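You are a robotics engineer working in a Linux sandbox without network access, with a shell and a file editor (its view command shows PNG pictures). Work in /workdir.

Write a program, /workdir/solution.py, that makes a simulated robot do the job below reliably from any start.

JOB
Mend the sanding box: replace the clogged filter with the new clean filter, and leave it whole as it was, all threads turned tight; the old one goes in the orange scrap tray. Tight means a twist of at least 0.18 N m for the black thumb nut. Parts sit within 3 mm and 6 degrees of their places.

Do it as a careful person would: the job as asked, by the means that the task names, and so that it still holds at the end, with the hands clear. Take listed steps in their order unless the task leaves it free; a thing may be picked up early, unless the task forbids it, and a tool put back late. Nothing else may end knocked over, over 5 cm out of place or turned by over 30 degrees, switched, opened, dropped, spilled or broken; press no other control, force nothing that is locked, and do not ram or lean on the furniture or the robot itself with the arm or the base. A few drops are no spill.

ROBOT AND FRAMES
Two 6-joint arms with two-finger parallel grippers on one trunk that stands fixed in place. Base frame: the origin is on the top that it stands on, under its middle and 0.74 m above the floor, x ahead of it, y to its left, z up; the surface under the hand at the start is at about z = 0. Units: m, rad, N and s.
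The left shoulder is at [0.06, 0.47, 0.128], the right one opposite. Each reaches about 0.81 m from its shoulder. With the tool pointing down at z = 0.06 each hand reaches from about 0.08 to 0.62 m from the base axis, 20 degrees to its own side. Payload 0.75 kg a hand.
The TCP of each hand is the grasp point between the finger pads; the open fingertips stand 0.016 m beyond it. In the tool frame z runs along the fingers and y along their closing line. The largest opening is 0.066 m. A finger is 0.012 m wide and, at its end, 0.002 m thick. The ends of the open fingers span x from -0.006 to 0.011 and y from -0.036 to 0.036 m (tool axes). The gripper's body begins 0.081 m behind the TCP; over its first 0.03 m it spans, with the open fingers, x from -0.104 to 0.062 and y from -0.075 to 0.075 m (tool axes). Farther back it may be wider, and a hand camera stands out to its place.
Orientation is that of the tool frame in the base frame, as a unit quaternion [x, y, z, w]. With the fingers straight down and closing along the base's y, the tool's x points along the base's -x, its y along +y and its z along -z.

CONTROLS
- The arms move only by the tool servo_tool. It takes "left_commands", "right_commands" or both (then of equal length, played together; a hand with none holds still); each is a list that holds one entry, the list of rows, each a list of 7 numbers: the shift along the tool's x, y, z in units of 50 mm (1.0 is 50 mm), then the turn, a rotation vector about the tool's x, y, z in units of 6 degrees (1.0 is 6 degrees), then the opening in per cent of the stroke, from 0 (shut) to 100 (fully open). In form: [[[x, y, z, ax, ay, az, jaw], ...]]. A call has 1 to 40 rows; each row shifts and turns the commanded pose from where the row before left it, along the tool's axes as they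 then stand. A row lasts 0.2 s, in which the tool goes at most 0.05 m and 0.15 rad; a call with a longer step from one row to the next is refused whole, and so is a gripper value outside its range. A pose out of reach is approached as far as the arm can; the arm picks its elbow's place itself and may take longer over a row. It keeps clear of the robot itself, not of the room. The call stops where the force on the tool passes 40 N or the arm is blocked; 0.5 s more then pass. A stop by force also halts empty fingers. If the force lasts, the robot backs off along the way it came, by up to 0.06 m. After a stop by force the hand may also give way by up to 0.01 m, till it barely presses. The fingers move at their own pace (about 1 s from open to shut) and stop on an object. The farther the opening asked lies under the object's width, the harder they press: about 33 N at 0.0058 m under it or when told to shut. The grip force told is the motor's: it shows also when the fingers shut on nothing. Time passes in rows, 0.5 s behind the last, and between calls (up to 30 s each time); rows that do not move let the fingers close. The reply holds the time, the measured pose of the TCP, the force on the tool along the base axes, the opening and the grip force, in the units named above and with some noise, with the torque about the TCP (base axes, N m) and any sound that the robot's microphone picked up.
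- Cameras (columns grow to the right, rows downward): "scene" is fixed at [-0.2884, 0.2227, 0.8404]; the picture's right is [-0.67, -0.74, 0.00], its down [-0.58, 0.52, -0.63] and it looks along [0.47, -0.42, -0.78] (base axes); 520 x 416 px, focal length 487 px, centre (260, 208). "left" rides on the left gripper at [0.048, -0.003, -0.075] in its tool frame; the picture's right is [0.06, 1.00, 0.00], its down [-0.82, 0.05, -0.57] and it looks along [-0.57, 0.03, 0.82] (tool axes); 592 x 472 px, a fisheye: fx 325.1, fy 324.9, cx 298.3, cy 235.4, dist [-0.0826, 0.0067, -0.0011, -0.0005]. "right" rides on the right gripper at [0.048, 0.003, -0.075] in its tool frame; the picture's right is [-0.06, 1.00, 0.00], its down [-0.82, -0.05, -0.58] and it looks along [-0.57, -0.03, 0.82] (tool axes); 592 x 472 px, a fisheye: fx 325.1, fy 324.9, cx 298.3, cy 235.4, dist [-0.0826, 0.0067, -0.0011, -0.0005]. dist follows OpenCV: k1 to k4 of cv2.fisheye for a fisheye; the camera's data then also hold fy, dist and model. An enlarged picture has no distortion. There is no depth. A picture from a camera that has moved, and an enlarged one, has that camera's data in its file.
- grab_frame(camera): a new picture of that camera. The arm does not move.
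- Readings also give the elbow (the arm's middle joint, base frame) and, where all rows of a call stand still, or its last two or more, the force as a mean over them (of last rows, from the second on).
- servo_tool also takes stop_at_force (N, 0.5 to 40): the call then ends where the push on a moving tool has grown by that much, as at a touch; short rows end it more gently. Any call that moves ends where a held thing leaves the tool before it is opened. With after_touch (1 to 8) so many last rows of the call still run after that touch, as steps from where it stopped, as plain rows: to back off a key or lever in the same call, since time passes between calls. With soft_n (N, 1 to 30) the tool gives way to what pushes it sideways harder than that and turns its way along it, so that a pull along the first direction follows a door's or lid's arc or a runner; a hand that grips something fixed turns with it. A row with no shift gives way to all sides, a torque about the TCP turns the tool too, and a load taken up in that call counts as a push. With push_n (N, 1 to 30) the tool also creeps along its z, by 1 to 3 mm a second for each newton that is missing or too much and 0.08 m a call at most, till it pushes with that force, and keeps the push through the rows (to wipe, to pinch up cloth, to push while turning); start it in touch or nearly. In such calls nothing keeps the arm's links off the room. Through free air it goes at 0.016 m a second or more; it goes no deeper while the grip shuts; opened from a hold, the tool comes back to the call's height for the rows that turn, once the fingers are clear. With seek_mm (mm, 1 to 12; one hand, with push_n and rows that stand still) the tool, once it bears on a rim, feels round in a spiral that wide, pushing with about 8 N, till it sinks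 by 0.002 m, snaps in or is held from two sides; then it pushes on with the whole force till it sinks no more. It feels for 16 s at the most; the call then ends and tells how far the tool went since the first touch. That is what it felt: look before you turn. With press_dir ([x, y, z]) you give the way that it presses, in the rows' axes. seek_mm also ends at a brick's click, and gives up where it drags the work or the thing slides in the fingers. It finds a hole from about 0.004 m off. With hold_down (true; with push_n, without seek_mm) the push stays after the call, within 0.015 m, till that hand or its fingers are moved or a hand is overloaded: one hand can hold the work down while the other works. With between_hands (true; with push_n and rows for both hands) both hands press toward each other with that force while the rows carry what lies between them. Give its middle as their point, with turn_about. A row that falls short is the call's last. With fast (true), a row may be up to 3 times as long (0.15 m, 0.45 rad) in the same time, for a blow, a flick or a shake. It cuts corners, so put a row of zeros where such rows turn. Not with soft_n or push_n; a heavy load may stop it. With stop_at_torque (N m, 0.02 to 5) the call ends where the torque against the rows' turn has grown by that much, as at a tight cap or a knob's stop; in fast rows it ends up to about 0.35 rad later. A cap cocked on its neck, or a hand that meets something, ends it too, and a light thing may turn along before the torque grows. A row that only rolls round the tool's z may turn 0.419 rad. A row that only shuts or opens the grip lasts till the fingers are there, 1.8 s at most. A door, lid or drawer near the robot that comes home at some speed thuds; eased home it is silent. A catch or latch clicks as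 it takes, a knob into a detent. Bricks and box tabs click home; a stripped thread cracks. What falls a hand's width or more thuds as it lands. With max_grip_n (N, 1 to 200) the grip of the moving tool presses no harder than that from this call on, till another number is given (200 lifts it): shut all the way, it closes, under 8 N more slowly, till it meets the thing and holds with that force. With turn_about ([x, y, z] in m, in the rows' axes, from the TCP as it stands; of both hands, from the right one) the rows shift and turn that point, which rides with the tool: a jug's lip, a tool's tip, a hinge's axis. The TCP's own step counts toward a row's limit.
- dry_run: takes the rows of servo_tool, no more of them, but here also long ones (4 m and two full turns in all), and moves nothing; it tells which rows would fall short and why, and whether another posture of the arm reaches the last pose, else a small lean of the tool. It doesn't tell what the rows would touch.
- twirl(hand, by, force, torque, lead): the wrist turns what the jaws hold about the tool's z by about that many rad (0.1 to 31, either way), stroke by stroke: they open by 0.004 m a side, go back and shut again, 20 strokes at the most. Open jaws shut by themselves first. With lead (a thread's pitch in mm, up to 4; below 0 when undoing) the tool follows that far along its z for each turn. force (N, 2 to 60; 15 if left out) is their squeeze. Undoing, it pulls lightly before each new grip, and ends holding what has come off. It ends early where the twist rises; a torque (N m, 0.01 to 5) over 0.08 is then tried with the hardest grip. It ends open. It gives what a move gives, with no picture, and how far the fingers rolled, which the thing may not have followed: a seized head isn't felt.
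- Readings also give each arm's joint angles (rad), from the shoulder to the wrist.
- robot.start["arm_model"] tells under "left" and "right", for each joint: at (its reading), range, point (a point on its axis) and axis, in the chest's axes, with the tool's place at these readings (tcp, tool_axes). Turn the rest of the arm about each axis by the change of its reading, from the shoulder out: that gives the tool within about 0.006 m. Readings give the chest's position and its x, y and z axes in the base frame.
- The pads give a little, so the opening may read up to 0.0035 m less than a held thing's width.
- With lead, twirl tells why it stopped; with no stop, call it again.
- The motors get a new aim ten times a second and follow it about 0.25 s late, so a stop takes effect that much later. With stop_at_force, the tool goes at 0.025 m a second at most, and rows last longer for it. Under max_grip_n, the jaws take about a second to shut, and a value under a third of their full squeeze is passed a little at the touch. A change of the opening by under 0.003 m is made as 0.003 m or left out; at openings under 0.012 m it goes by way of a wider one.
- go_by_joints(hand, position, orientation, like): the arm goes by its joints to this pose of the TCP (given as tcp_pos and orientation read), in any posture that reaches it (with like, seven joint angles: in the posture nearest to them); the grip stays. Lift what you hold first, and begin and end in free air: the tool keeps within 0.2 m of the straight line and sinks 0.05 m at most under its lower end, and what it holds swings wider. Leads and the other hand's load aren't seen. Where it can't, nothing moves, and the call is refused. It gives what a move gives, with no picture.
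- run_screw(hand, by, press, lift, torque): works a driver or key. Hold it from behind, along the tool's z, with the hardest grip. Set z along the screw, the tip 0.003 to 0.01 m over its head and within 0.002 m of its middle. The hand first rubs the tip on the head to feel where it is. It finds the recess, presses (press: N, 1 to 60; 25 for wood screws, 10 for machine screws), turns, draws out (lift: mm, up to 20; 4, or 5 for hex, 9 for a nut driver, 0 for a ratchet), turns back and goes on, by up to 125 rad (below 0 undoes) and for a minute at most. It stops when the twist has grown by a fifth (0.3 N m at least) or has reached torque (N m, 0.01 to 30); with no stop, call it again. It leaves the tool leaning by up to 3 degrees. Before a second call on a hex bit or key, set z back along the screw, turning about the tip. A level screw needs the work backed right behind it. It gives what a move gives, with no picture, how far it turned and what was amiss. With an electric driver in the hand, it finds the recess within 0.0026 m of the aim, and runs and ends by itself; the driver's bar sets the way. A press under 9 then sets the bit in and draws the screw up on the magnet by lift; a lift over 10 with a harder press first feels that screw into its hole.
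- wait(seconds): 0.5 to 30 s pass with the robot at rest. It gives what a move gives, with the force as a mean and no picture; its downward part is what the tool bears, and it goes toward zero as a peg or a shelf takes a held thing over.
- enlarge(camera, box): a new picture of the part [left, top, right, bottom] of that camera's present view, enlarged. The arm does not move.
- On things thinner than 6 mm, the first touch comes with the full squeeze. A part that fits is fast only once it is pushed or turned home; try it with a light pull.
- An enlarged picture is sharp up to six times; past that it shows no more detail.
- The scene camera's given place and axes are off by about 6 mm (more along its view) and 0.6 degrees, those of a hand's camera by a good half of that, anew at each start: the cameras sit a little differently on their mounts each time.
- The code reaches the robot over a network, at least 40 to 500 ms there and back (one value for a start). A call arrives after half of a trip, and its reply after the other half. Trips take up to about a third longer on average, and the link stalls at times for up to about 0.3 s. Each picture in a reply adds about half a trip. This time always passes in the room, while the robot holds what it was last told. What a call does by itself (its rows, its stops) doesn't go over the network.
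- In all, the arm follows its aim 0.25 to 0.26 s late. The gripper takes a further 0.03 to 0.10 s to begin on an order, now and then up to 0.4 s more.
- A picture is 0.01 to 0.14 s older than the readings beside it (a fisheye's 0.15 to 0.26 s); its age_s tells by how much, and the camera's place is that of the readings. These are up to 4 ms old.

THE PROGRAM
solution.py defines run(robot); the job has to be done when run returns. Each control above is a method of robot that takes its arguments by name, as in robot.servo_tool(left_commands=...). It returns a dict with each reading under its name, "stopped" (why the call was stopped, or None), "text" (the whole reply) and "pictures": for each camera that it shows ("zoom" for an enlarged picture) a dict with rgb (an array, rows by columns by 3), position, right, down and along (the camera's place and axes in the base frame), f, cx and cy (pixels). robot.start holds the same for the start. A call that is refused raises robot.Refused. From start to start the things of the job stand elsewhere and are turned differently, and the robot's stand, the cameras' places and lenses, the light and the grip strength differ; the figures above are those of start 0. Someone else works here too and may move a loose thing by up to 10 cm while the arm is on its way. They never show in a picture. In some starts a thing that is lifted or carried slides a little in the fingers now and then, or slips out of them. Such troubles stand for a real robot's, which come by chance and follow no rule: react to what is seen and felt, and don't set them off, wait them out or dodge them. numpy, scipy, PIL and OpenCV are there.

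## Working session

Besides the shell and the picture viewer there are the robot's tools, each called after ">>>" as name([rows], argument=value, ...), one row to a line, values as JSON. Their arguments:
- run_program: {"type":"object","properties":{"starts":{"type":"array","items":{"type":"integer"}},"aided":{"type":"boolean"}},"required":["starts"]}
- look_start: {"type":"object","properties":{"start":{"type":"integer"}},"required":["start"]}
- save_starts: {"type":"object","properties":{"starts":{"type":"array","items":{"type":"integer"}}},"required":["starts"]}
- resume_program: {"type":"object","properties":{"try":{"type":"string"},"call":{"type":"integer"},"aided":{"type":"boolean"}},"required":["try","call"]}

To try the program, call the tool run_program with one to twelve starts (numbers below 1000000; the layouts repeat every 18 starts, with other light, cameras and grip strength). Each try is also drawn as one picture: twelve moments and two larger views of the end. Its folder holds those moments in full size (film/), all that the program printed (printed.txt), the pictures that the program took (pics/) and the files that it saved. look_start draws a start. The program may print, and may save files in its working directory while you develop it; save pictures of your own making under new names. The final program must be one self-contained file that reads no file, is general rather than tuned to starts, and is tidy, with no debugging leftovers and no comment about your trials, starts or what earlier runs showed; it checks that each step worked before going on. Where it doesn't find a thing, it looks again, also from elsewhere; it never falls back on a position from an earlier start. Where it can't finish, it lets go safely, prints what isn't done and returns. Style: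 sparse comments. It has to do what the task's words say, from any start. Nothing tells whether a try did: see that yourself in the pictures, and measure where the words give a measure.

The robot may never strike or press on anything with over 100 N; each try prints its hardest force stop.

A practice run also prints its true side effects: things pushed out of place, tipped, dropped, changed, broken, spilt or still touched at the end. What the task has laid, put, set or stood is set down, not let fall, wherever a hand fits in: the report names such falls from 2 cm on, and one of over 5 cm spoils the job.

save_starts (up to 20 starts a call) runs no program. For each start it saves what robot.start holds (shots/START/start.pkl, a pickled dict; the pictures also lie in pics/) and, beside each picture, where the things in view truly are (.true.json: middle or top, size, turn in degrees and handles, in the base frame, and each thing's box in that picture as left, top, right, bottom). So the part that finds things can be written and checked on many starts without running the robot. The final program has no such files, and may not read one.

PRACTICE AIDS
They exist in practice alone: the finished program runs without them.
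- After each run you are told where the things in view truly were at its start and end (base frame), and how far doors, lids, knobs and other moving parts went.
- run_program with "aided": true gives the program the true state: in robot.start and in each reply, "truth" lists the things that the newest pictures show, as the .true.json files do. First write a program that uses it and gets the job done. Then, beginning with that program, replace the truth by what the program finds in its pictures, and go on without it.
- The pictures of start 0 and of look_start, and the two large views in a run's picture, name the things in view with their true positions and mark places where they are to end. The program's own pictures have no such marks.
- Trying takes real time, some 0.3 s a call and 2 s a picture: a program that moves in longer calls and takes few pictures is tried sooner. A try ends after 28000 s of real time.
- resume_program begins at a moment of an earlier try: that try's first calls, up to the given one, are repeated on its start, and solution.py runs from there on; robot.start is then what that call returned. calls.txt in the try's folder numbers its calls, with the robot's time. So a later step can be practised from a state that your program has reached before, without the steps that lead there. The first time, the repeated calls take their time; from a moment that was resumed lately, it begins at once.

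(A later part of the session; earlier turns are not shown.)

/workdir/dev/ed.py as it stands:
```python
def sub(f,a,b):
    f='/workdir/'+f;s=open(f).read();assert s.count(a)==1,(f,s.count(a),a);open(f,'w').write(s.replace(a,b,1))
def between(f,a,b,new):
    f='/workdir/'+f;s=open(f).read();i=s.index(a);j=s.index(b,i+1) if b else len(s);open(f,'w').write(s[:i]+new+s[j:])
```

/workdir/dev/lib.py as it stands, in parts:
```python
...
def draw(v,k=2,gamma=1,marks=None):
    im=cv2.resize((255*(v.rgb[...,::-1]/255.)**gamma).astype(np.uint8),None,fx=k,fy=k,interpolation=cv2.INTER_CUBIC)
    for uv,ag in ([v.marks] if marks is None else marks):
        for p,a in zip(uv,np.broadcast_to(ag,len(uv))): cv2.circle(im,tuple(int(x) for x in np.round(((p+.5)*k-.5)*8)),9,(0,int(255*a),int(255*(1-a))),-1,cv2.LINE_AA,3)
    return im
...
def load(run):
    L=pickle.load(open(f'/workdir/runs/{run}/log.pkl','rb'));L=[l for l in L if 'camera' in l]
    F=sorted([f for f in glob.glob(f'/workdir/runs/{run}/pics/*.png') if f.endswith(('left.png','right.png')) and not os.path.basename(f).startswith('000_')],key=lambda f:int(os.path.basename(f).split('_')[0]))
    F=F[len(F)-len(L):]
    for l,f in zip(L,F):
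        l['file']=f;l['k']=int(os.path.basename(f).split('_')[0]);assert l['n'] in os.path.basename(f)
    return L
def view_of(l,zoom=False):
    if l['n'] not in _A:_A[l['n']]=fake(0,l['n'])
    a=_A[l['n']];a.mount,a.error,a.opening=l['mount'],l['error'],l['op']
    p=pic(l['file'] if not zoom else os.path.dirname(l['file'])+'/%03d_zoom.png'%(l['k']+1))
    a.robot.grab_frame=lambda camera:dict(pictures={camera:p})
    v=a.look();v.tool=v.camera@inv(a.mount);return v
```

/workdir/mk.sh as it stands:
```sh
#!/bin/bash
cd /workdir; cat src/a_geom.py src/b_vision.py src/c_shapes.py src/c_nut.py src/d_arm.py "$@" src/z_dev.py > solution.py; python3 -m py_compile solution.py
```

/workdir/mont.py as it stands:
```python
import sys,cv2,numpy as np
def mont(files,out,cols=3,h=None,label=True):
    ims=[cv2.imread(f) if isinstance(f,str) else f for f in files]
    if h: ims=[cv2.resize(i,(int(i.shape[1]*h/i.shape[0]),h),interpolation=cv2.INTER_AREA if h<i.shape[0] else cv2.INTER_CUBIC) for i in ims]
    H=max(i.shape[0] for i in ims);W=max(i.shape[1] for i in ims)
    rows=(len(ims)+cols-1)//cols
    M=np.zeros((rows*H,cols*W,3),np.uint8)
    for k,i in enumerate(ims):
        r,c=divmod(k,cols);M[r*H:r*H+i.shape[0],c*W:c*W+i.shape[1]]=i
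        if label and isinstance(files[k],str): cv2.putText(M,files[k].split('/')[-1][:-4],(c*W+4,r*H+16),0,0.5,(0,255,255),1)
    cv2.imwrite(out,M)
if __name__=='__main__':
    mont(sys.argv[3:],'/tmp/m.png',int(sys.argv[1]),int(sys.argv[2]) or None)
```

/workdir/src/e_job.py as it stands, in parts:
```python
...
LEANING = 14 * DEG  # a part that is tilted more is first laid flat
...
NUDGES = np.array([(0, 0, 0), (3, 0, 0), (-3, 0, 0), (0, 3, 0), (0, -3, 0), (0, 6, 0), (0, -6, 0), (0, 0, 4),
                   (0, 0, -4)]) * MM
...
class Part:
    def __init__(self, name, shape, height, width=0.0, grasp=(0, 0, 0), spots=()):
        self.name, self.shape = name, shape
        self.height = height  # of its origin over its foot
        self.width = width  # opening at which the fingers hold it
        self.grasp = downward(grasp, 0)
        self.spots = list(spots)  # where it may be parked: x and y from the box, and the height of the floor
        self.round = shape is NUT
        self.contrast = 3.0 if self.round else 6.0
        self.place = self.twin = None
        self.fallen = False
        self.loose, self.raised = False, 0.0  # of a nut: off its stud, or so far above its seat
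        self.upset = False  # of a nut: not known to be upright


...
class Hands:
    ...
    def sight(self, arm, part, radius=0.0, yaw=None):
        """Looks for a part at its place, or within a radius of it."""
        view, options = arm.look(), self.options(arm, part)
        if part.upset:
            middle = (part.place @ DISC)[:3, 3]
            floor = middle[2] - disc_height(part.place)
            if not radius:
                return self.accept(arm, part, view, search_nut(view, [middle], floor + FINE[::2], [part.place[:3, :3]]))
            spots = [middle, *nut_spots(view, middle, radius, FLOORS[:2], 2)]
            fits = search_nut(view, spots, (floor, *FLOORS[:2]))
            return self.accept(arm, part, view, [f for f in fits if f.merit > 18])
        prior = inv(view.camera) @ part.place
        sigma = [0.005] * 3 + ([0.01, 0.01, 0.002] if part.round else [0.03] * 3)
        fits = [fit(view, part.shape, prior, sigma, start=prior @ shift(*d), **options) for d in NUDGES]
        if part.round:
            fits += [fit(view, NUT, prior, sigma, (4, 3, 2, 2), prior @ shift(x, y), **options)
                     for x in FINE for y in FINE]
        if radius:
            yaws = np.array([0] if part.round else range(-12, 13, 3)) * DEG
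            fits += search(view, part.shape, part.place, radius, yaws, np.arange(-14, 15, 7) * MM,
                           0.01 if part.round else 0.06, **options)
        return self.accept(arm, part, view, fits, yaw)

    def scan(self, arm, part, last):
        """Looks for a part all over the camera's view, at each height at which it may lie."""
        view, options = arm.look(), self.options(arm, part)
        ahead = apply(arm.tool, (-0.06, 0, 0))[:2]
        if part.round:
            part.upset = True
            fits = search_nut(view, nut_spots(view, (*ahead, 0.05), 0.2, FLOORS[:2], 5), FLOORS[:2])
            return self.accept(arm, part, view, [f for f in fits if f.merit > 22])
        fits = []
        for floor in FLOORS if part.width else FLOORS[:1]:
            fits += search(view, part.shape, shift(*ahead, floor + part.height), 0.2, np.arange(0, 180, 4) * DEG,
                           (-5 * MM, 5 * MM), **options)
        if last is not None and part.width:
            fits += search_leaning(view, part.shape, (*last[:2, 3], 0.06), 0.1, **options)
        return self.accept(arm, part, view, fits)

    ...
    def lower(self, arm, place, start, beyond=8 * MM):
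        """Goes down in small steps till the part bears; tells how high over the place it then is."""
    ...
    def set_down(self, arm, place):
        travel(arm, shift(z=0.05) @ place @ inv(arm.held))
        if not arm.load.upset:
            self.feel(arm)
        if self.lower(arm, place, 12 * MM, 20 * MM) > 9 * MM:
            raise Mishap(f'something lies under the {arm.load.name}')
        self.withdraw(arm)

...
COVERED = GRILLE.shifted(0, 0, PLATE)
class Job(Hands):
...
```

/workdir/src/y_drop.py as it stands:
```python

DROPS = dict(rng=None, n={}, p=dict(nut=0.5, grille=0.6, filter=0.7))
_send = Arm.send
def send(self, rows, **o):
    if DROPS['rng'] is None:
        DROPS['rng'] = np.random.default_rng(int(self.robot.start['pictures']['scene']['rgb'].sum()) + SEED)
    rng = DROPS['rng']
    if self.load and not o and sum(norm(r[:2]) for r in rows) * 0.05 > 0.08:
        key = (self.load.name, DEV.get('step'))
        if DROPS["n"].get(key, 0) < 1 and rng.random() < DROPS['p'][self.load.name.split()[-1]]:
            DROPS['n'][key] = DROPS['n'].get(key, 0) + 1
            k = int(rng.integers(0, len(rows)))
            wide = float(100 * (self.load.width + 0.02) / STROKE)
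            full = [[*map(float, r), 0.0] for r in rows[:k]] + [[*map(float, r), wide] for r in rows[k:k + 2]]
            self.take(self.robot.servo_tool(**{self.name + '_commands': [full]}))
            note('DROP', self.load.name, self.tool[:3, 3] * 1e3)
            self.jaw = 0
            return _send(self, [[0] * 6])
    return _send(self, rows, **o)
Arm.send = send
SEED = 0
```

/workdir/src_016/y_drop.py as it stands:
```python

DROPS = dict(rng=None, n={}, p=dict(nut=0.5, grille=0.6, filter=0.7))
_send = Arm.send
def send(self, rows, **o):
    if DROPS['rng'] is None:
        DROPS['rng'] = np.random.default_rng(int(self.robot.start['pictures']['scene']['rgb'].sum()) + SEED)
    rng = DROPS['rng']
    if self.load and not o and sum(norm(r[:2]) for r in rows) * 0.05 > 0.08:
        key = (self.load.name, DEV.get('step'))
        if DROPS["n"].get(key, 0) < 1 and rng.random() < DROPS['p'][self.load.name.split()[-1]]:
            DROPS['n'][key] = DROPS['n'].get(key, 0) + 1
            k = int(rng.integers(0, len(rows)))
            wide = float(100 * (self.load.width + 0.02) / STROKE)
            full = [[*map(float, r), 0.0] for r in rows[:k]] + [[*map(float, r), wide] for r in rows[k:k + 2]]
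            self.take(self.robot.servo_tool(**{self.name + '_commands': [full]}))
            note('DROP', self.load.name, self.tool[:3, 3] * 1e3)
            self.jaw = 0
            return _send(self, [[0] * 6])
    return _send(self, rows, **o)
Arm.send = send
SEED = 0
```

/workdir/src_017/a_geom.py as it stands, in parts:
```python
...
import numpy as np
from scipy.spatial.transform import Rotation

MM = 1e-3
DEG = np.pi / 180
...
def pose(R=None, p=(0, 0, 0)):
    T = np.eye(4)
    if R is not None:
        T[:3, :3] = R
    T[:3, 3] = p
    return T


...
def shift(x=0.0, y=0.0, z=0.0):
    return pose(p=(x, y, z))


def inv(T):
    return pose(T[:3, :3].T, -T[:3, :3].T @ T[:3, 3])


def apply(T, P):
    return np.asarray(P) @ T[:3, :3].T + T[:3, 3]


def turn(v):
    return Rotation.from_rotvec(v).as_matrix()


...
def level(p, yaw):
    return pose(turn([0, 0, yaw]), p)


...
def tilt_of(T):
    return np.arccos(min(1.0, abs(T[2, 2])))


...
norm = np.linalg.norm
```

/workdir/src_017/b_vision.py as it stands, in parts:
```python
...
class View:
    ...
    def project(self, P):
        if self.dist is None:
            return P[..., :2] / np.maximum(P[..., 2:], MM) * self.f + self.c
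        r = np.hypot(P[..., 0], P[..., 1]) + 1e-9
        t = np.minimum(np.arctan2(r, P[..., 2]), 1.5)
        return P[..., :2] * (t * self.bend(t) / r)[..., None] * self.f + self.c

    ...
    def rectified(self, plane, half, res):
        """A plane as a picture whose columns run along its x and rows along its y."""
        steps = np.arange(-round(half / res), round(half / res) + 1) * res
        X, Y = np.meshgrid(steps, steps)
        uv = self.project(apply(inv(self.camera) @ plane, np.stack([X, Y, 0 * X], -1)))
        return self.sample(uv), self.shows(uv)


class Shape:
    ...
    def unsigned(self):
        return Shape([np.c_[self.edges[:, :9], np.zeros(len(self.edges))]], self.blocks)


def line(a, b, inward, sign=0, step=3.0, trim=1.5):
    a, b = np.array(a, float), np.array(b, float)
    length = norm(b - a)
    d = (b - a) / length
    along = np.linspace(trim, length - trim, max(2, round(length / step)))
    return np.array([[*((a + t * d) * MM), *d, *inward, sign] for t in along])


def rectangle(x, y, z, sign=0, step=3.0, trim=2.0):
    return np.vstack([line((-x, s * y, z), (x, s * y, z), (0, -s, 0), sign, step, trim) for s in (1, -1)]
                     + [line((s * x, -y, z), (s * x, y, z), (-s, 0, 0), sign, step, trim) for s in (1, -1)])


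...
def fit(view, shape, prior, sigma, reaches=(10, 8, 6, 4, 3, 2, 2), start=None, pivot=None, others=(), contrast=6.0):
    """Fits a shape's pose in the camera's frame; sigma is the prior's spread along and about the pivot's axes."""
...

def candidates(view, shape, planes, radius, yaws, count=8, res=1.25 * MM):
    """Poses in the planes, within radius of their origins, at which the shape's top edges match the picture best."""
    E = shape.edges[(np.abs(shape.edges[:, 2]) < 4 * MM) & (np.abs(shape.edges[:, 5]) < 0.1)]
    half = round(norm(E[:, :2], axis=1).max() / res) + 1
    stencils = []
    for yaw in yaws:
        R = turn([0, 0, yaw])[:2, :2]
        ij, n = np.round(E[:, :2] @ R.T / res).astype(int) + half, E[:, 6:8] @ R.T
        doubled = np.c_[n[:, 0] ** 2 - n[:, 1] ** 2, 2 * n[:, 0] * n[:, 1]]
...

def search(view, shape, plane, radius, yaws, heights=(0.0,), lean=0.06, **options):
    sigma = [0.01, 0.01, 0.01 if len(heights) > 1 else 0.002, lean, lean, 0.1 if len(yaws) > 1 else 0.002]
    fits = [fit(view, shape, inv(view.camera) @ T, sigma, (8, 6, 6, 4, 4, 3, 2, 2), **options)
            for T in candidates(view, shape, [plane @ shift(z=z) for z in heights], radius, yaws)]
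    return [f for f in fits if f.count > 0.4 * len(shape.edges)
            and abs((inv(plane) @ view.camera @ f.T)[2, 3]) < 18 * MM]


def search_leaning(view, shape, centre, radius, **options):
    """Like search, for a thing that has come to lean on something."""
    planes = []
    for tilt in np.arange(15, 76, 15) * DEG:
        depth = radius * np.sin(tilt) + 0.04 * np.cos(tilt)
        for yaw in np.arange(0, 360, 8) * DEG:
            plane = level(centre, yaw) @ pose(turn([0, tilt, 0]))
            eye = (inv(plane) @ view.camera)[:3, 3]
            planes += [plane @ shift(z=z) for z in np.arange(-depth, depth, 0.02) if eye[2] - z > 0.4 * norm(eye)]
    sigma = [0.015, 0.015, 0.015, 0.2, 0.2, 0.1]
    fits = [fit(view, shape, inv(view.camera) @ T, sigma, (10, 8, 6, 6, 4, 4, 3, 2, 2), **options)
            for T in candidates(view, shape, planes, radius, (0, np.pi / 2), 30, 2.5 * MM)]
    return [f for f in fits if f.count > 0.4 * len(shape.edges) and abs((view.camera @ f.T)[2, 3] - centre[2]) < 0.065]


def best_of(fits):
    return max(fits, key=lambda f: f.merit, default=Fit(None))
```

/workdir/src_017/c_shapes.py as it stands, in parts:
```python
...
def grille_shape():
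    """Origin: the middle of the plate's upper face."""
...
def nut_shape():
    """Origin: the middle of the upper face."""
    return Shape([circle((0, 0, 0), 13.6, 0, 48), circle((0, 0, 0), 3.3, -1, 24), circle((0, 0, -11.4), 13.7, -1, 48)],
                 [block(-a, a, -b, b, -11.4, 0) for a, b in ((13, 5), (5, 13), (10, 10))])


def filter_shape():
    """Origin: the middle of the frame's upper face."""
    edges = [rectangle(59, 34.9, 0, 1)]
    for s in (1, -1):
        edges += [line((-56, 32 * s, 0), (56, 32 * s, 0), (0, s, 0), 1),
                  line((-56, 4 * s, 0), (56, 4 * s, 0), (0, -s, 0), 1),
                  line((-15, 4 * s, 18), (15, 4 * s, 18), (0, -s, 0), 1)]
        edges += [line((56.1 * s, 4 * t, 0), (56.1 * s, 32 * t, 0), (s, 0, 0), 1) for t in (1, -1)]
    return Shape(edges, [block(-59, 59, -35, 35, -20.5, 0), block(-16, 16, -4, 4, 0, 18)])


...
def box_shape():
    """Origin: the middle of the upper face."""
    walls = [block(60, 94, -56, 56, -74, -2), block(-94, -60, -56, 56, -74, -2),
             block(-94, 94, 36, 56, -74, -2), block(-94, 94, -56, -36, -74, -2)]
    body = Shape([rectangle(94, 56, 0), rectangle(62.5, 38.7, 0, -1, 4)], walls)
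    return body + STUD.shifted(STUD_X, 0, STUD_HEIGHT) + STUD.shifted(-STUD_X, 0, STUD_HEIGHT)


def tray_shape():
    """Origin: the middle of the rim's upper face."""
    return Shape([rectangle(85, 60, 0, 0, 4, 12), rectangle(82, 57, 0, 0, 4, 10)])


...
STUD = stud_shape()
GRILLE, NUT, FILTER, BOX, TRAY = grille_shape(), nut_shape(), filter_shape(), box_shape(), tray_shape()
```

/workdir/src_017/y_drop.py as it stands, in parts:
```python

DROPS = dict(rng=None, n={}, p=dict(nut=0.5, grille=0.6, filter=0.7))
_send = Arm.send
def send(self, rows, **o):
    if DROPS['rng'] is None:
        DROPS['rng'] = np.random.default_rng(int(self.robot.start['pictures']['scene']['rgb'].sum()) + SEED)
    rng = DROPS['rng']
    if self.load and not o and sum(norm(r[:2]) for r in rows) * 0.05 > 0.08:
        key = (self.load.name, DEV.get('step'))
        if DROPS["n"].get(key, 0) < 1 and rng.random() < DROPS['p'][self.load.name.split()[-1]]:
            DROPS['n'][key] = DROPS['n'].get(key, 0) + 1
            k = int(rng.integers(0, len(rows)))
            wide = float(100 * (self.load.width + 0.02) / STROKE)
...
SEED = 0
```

```bash
cd /workdir; python3 - <<'E'
exec(open('dev/ed.py').read())
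sub('src/a_geom.py','from scipy.spatial.transform import Rotation','from scipy import fft\nfrom scipy.spatial.transform import Rotation')
between('src/b_vision.py','def candidates(','def search(view','''def edge_field(view, plane, half, res):
    """The direction of the edges in a plane: two layers that tell bright from dark, and two that don't."""
    image, shown = view.rectified(plane, half, res)
    gx, gy = (cv2.Sobel(image, cv2.CV_32F, *d) / 8 for d in ((1, 0), (0, 1)))
    lx, ly = gx.mean(2), gy.mean(2)
    size, power = np.hypot(lx, ly) + 5, (gx ** 2 + gy ** 2).mean(2) + 16
    field = np.dstack([lx / size, ly / size, (gx ** 2 - gy ** 2).mean(2) / power, 2 * (gx * gy).mean(2) / power])
    return cv2.GaussianBlur((field * shown[..., None]).astype(np.float32), (0, 0), 1.0)


def candidates(view, shape, planes, radius, yaws, count=8, res=1.25 * MM):
    """Poses in the planes, within radius of their origins, at which the shape's top edges match the picture best."""
    E = shape.edges[(np.abs(shape.edges[:, 2]) < 4 * MM) & (np.abs(shape.edges[:, 5]) < 0.1)]
    half, reach = round(norm(E[:, :2], axis=1).max() / res) + 1, round(radius / res)
    size = [fft.next_fast_len(2 * (reach + half) + 1, True)] * 2
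    spectrum = lambda layers: fft.rfft2(layers.transpose(2, 0, 1), size)
    stencils = []
    for yaw in yaws:
        R = turn([0, 0, yaw])[:2, :2]
        ij, n = np.round(E[:, :2] @ R.T / res).astype(int) + half, E[:, 6:8] @ R.T
        doubled = np.c_[n[:, 0] ** 2 - n[:, 1] ** 2, 2 * n[:, 0] * n[:, 1]]
        stencil = np.zeros((2 * half + 1, 2 * half + 1, 4), np.float32)
        np.add.at(stencil, (ij[:, 1], ij[:, 0]), np.c_[n * E[:, 9:], doubled * (E[:, 9:] == 0)])
        stencils.append(spectrum(stencil).conj())
    peaks = []
    for plane in planes:
        field = spectrum(edge_field(view, plane, (reach + half) * res, res))
        scores = np.array([fft.irfft2((field * s).sum(0), size)[:2 * reach + 1, :2 * reach + 1] for s in stencils])
        score = scores.max(0)
        rows, cols = np.nonzero(score >= cv2.dilate(score, np.ones((7, 7), np.uint8)))
        for k in np.argsort(-score[rows, cols])[:8]:
            row, col = rows[k], cols[k]
            xy = (col - reach) * res, (row - reach) * res
            peaks.append((score[row, col], plane @ level((*xy, 0), yaws[scores[:, row, col].argmax()])))
    best = []
    for _, T in sorted(peaks, key=lambda peak: -peak[0]):
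        if all(norm(T[:3, 3] - U[:3, 3]) > 6 * MM or abs(T[:3, 0] @ U[:3, 0]) < np.cos(8 * DEG) for U in best):
            best.append(T)
            if len(best) == count:
                break
    return best


''')
between('src/b_vision.py','def search_leaning(','def best_of','''def search_leaning(view, shape, centre, radius, **options):
    """Like search, for a thing that has come to lean on something."""
    planes = []
    for tilt in np.arange(14, 75, 12) * DEG:
        depth = radius * np.sin(tilt) + 0.045 * np.cos(tilt)
        for yaw in np.linspace(0, 2 * np.pi, round(30 * np.sin(tilt)), endpoint=False):
            plane = level(centre, yaw) @ pose(turn([0, tilt, 0]))
            eye = (inv(plane) @ view.camera)[:3, 3]
            planes += [plane @ shift(z=z) for z in np.arange(-depth, depth, 0.016) if eye[2] - z > 0.4 * norm(eye)]
    sigma = [0.015, 0.015, 0.015, 0.2, 0.2, 0.1]
    fits = [fit(view, shape, inv(view.camera) @ T, sigma, (10, 8, 6, 6, 4, 4, 3, 2, 2), **options)
            for T in candidates(view, shape, planes, radius, np.arange(0, 180, 5) * DEG, 60, 2.5 * MM)]
    return [f for f in fits if f.count > 0.4 * len(shape.edges) and abs((view.camera @ f.T)[2, 3] - centre[2]) < 0.07]


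''')
E
cat > dev/t30.py <<'E'
exec(open('/workdir/dev/lib.py').read())
import time
cases=pickle.load(open('/tmp/lean_cases.pkl','rb'))
skip={('014_start27',c) for c in (364,372,374,376,380)}|{('015_start4',c) for c in (373,386,382,367)}|{('018_start15',c) for c in (455,467,463,457)}
cases=[c for c in cases if (c[0],c[1]['call']) not in skip][int(sys.argv[1])::2]
for run,l,t in cases:
    v=view_of(l);S=GRILLE.unsigned() if l['part']=='grille' else FILTER
    t0=time.time();F=search_leaning(v,S,(*l['prior'][:2,3],0.06),0.1);b=best_of(F)
    W=v.camera@b.T
    near=best_of(f for f in F if norm((v.camera@f.T)[:3,3]-t['centre'])<0.025)
    print(run,l['call'],l['part'],t['centre'],t['tilt'],'old %.2f'%l['share'],'new %.2f %d'%(b.share,b.count),W[:3,3]*1e3,'tilt %.0f'%(tilt_of(W)/DEG),'near %.2f'%near.share,'%.0fs'%(time.time()-t0),flush=True)
E
export OMP_NUM_THREADS=1 OPENBLAS_NUM_THREADS=1; python3 dev/t30.py 0 > /tmp/a0 & python3 dev/t30.py 1 > /tmp/a1; wait; sort /tmp/a0 /tmp/a1
```

```text
014_start27 357 clean filter [0.169, -0.168, 0.071] 62 old 0.41 new 0.77 315 [ 167.16 -164.06   71.67] tilt 63 near 0.77 8s
014_start27 360 clean filter [0.169, -0.168, 0.071] 62 old 0.36 new 0.79 314 [ 164.48 -163.47   71.58] tilt 63 near 0.79 8s
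014_start27 366 clean filter [0.169, -0.168, 0.071] 62 old 0.54 new 0.68 252 [ 168.5  -163.87   71.09] tilt 62 near 0.68 8s
015_start1 450 clean filter [0.164, -0.139, 0.068] 39 old 0.91 new 0.91 316 [ 166.81 -149.01   68.06] tilt 40 near 0.91 8s
015_start1 647 grille [0.192, 0.123, 0.085] 24 old 0.80 new 0.80 573 [197.81 127.7   76.3 ] tilt 23 near 0.80 11s
015_start27 514 grille [0.212, 0.109, 0.076] 35 old 0.88 new 0.88 555 [210.79 111.9   65.87] tilt 35 near 0.88 11s
015_start27 546 grille [0.322, 0.137, 0.032] 15 old 0.86 new 0.86 423 [319.94 143.64  21.23] tilt 16 near 0.86 11s
015_start4 365 clogged filter [0.152, -0.017, 0.104] 26 old 0.43 new 0.37 293 [ 97.74 149.74  16.41] tilt 52 near 0.00 7s
015_start4 369 clogged filter [0.152, -0.017, 0.104] 26 old 0.37 new 0.38 293 [ 96.7  145.18   9.35] tilt 52 near 0.00 7s
015_start4 376 clogged filter [0.152, -0.017, 0.104] 26 old 0.36 new 0.35 309 [218.74 -34.96  99.3 ] tilt 9 near 0.00 8s
015_start4 378 clogged filter [0.152, -0.017, 0.104] 26 old 0.43 new 0.38 312 [152.04   2.02 120.14] tilt 26 near 0.38 8s
015_start4 380 clogged filter [0.152, -0.017, 0.104] 26 old 0.41 new 0.35 307 [ 79.4  -23.45  -7.61] tilt 46 near 0.00 8s
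018_start1 425 clean filter [0.137, -0.119, 0.071] 61 old 0.77 new 0.77 312 [ 141.37 -130.05   70.55] tilt 61 near 0.77 7s
018_start10 250 grille [0.203, 0.122, 0.062] 30 old 0.89 new 0.89 552 [200.44 124.95  52.85] tilt 30 near 0.89 12s
018_start15 244 grille [0.247, 0.25, 0.031] 24 old 0.87 new 0.87 536 [244.1  250.54  21.92] tilt 24 near 0.87 12s
018_start15 447 clean filter [0.157, -0.052, 0.095] 35 old 0.36 new 0.54 309 [162.67 -54.64  93.8 ] tilt 36 near 0.54 8s
018_start15 449 clean filter [0.157, -0.052, 0.095] 35 old 0.39 new 0.39 316 [198.33  53.15  77.95] tilt 22 near 0.00 7s
018_start15 451 clean filter [0.157, -0.052, 0.095] 35 old 0.36 new 0.57 298 [163.02 -52.44  92.4 ] tilt 36 near 0.57 7s
018_start15 459 clean filter [0.157, -0.052, 0.095] 35 old 0.36 new 0.59 311 [159.45 -50.9   93.89] tilt 36 near 0.59 8s
018_start15 461 clean filter [0.157, -0.052, 0.095] 35 old 0.40 new 0.68 291 [161.1  -48.13  94.02] tilt 36 near 0.68 8s
018_start27 288 clogged filter [0.18, 0.146, 0.046] 11 old 0.92 new 0.92 316 [183.07 151.22  43.1 ] tilt 11 near 0.92 8s
018_start29 257 grille [0.252, 0.262, 0.028] 21 old 0.84 new 0.84 508 [245.32 267.85  19.  ] tilt 20 near 0.84 12s
018_start33 246 grille [0.208, 0.121, 0.062] 30 old 0.83 new 0.84 548 [206.33 119.35  54.2 ] tilt 30 near 0.84 12s
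018_start4 382 clean filter [0.154, -0.193, 0.066] 46 old 0.76 new 0.76 315 [ 157.4  -197.61   65.85] tilt 46 near 0.76 8s
018_start4 578 grille [0.23, 0.171, 0.056] 13 old 0.91 new 0.91 550 [229.05 169.11  47.52] tilt 12 near 0.91 12s
```

```bash
cd /workdir; cat > dev/t31.py <<'E'
exec(open('/workdir/dev/lib.py').read())
cases=pickle.load(open('/tmp/lean_cases.pkl','rb'))
ims=[]
for run,l,t in cases:
    if (run,l['call']) in (('015_start4',378),('015_start4',365),('015_start4',380),('018_start15',459)):
        v=view_of(l);F=search_leaning(v,FILTER,(*l['prior'][:2,3],0.06),0.1)
        near=best_of(f for f in F if norm((v.camera@f.T)[:3,3]-t['centre'])<0.03)
        if near.T is not None:
            f=fit(v,FILTER,near.T,[.005]*3+[.05]*3,(3,2,2));im=draw(v,3)
        else: im=draw(v,3,marks=[])
        uv=v.project(apply(inv(v.camera),np.array(t['centre'])))*3;x,y=np.clip(uv.astype(int),400,[im.shape[1]-400,im.shape[0]-400])
        cv2.imwrite(f'/tmp/c{len(ims)}.png',im[y-400:y+400,x-400:x+400]);ims.append(f'/tmp/c{len(ims)}.png')
os.system('python3 mont.py 2 650 '+' '.join(ims))
E
python3 dev/t31.py
```

```text
(no output)
```

View /tmp/m.png

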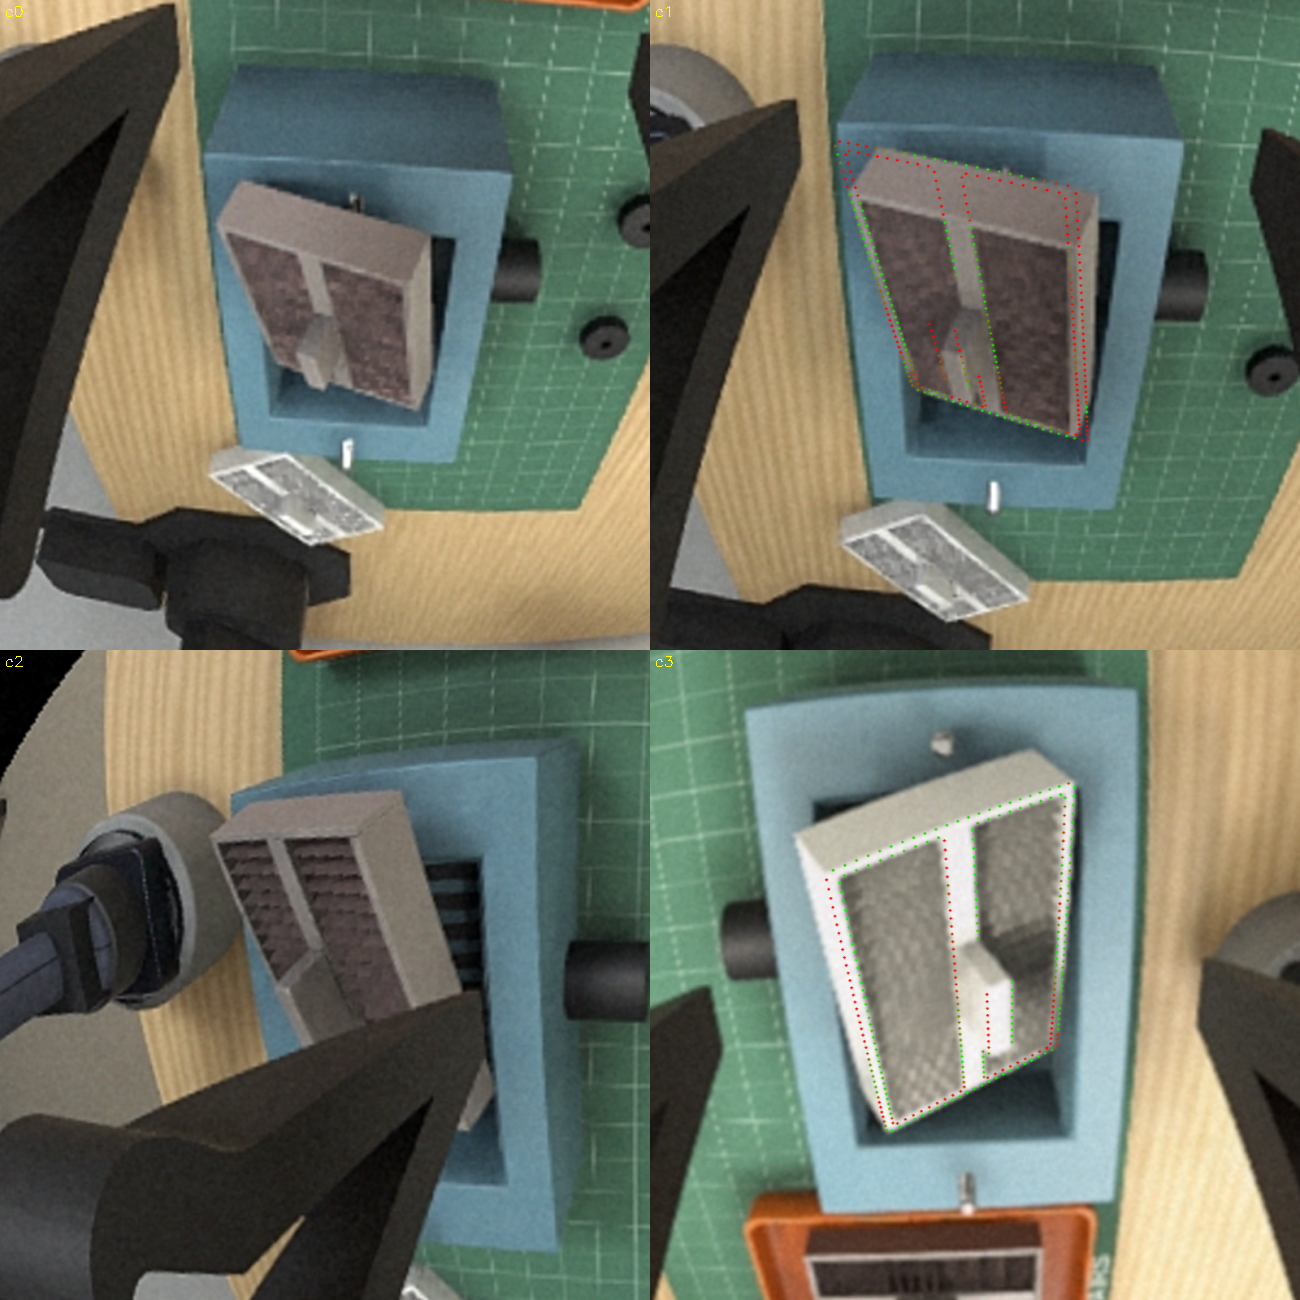

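```bash
cd /workdir; python3 - <<'E'
exec(open('dev/ed.py').read())
sub('src/c_shapes.py','''def filter_shape():
    """Origin: the middle of the frame's upper face."""
    edges = [rectangle(59, 34.9, 0, 1)]
''','''def filter_shape(leaning=False):
    """Origin: the middle of the frame's upper face. Of a filter that leans, the sides show too."""
    edges = [rectangle(59, 34.9, 0, 1)]
    if leaning:
        edges = [rectangle(59, 34.9, 0, 0, 6), rectangle(59, 34.9, -20.5)]
        edges += [line((59 * s, 34.9 * t, 0), (59 * s, 34.9 * t, -20.5), (-s, 0, 0)) for s in (1, -1) for t in (1, -1)]
''')
sub('src/c_shapes.py','''GRILLE, NUT, FILTER, BOX, TRAY = grille_shape(), nut_shape(), filter_shape(), box_shape(), tray_shape()
''','''GRILLE, NUT, BOX, TRAY = grille_shape(), nut_shape(), box_shape(), tray_shape()
FILTER, LEANING_FILTER = filter_shape(), filter_shape(leaning=True)
''')
E
sed -i "s/else FILTER$/else LEANING_FILTER/; s/^cases=\[c for c in cases if (c\[0\],c\[1\]\['call'\]) not in skip\]/cases=[c for c in cases if (c[0],c[1]['call']) not in skip and c[1]['part']!='grille']/" dev/t30.py
export OMP_NUM_THREADS=1 OPENBLAS_NUM_THREADS=1; python3 dev/t30.py 0 > /tmp/a0 & python3 dev/t30.py 1 > /tmp/a1; wait; sort /tmp/a0 /tmp/a1
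```

```text
014_start27 357 clean filter [0.169, -0.168, 0.071] 62 old 0.41 new 0.85 339 [ 167.22 -164.31   71.87] tilt 63 near 0.85 7s
014_start27 360 clean filter [0.169, -0.168, 0.071] 62 old 0.36 new 0.87 292 [ 164.49 -163.35   71.2 ] tilt 63 near 0.87 8s
014_start27 366 clean filter [0.169, -0.168, 0.071] 62 old 0.54 new 0.80 257 [ 167.99 -163.94   69.11] tilt 63 near 0.80 8s
015_start1 450 clean filter [0.164, -0.139, 0.068] 39 old 0.91 new 0.91 340 [ 166.84 -149.03   68.16] tilt 40 near 0.91 8s
015_start4 365 clogged filter [0.152, -0.017, 0.104] 26 old 0.43 new 0.69 326 [153.28 -21.47 102.79] tilt 26 near 0.69 8s
015_start4 369 clogged filter [0.152, -0.017, 0.104] 26 old 0.37 new 0.69 321 [154.11 -21.97 102.65] tilt 26 near 0.69 7s
015_start4 376 clogged filter [0.152, -0.017, 0.104] 26 old 0.36 new 0.37 340 [300.46 136.51  42.19] tilt 29 near 0.00 7s
015_start4 378 clogged filter [0.152, -0.017, 0.104] 26 old 0.43 new 0.72 333 [152.44 -20.71 103.49] tilt 26 near 0.72 8s
015_start4 380 clogged filter [0.152, -0.017, 0.104] 26 old 0.41 new 0.35 326 [ 77.55 -19.42  -6.31] tilt 50 near 0.00 8s
018_start1 425 clean filter [0.137, -0.119, 0.071] 61 old 0.77 new 0.86 292 [ 141.36 -129.99   70.44] tilt 61 near 0.86 8s
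018_start15 447 clean filter [0.157, -0.052, 0.095] 35 old 0.36 new 0.64 331 [162.82 -54.    91.91] tilt 36 near 0.64 8s
018_start15 449 clean filter [0.157, -0.052, 0.095] 35 old 0.39 new 0.45 341 [208.11  56.07  75.97] tilt 13 near 0.27 7s
018_start15 451 clean filter [0.157, -0.052, 0.095] 35 old 0.36 new 0.43 323 [167.94  59.4   89.92] tilt 11 near 0.41 7s
018_start15 459 clean filter [0.157, -0.052, 0.095] 35 old 0.36 new 0.67 334 [159.64 -50.46  92.07] tilt 36 near 0.67 8s
018_start15 461 clean filter [0.157, -0.052, 0.095] 35 old 0.40 new 0.72 293 [160.38 -48.22  92.56] tilt 36 near 0.72 8s
018_start27 288 clogged filter [0.18, 0.146, 0.046] 11 old 0.92 new 0.91 263 [183.11 151.2   43.14] tilt 11 near 0.91 8s
018_start4 382 clean filter [0.154, -0.193, 0.066] 46 old 0.76 new 0.78 338 [ 157.3  -196.41   63.94] tilt 46 near 0.78 8s
```

```bash
cd /workdir; python3 - <<'E'
exec(open('dev/ed.py').read())
f='src/e_job.py'
sub(f,'''        self.name, self.shape = name, shape
''','''        self.name, self.shape = name, shape
        self.leaning_shape = LEANING_FILTER if shape is FILTER else shape
''')
sub(f,'''        prior = inv(view.camera) @ part.place
        sigma = [0.005] * 3 + ([0.01, 0.01, 0.002] if part.round else [0.03] * 3)
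        fits = [fit(view, part.shape, prior, sigma, start=prior @ shift(*d), **options) for d in NUDGES]
''','''        prior = inv(view.camera) @ part.place
        shape = part.leaning_shape if tilt_of(part.place) > LEANING else part.shape
        sigma = [0.005] * 3 + ([0.01, 0.01, 0.002] if part.round else [0.03] * 3)
        fits = [fit(view, shape, prior, sigma, start=prior @ shift(*d), **options) for d in NUDGES]
''')
sub(f,'''            fits += search(view, part.shape, part.place, radius, yaws,''','''            fits += search(view, shape, part.place, radius, yaws,''')
sub(f,'''search_leaning(view, part.shape, (*last''','''search_leaning(view, part.leaning_shape, (*last''')
sub(f,'''        if self.lower(arm, place, 12 * MM, 20 * MM) > 9 * MM:
''','''        slack = 12 * MM * tilt_of(arm.held) * (not arm.load.round)
        if self.lower(arm, place, 12 * MM + slack, 20 * MM) > 9 * MM + slack:
''')
E
./mk.sh src/e_job.py && python3 dev/mock.py | tail -3
cat > dev/t32.py <<'E'
# the new candidates against the logged results of normal runs
exec(open('/workdir/dev/lib.py').read())
exec(open('/workdir/src/e_job.py').read().replace('#dev',''))
import time
n=0
for run in sys.argv[1:]:
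    for l in load(run):
        if l.get('prior') is None or 'found' not in l or l['load'] or l['camera'][2,3]<0.225 or l['share']<0.5: continue
        p=l['part'];S={'box':COVERED if l['covered'] else BOX,'tray':TRAY,'grille':GRILLE.unsigned(),'nut':NUT,'filter':FILTER}[p.split()[-1]]
        v=view_of(l);t0=time.time()
        P=shift(0.04,-0.05)@l['prior']
        F=search(v,S,P,0.12,np.array([0] if S is NUT else range(-12,13,3))*DEG,np.arange(-14,15,7)*MM,0.01 if S is NUT else 0.06,contrast=3.0 if S is NUT else 6.0)
        b=best_of(f for f in F if f.count>=50)
        d=norm((v.camera@b.T)[:3,3]-l['found'][:3,3])*1e3 if b.T is not None else 999
        n+=1
        if d>5 or b.share<l['share']-0.1: print(run,l['call'],p,'old %.2f new %.2f d %.1f'%(l['share'],b.share,d),'%.1fs'%(time.time()-t0))
print(n,'views')
E
export OMP_NUM_THREADS=1 OPENBLAS_NUM_THREADS=1; python3 dev/t32.py 017_start108 017_start110 017_start112 > /tmp/a0 & python3 dev/t32.py 017_start113 017_start115 017_start118 > /tmp/a1; wait; cat /tmp/a0 /tmp/a1
```

```text
484 644 ===== fitting and tightening the right nut
570 779 r twist 0.4 []
The sanding box is mended.
017_start110 17 clean filter old 0.89 new 0.00 d 999.0 0.2s
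51 views
52 views
```

```bash
cd /workdir; head -12 runs/017_start110/notes.txt | cut -c1-160; python3 - <<'E'
exec(open('/workdir/dev/lib.py').read())
l=[l for l in load('017_start110') if l['call']==17][0]
v=view_of(l);print(l['prior'][:3,3],l['found'][:3,3],tilt_of(l['prior'])/DEG)
for src in ('src','src_017'):
    exec(open(f'/workdir/{src}/b_vision.py').read())
    for P in (l['prior'],shift(0.04,-0.05)@l['prior']):
        b=best_of(search(v,FILTER,P,0.12,np.arange(-12,13,3)*DEG,np.arange(-14,15,7)*MM));print(src,b.share)
E
```

```text
3 6 left mount 0.96 118 [ 3.38  1.26  8.02 -0.17  0.22  0.15]
8 14 right mount 0.96 118 [-1.87  0.5   1.04  0.05 -0.19  0.06]
12 18 scene 0.72 [147.18 -40.45  86.85] 90.19
12 18 ===== finding the clean filter
14 24 r sees clean filter 0.9 269 [  64.58 -262.98   45.4 ] 30.31 tilt 7.24 err [0. 0. 0.]
17 36 r sees clean filter 0.89 304 [  53.63 -300.16   27.84] 28.33 tilt 7.64 err [0. 0. 0.]
20 42 ===== taking off the left nut
24 50 l sees box 0.68 572 [152.22 -51.88  86.15] 92.27 tilt 3.42 err [0. 0. 0.]
27 54 l sees box 0.64 487 [156.44 -48.14  84.99] 91.06 tilt 0.32 err [ 2.48 -2.36 -2.08]
29 56 l sees box 0.63 487 [156.87 -48.46  85.6 ] 91.26 tilt 0.33 err [ 2.29 -2.61 -2.07]
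33 62 l sees box 0.66 245 [156.39 -48.71  85.43] 91.18 tilt 0.58 err [ 2.38 -2.3  -2.08]
37 70 l stroke 0.86 -5.39 26.4 [-0.55 -0.17  7.5 ] [-0.8  0.7 -2.5] 0.01 []
[ 0.06 -0.26  0.05] [ 0.05 -0.3   0.03] 7.244405479497355
src 0.8861530259858038
src 0.0
src_017 0.8861530259858038
src_017 0.31890508522332184
```

```bash
cd /workdir; cat > src/y_big.py <<'E'

DROPS['p'].update(nut=0.0, grille=0.6, filter=0.7); SEED = 2
_steps = Job.steps
Job.steps = lambda self: _steps(self)[:7]
E
./mk.sh src/e_job.py src/y_drop.py src/y_big.py; rm -rf src_018; cp -r src src_018
```

```text
(no output)
```

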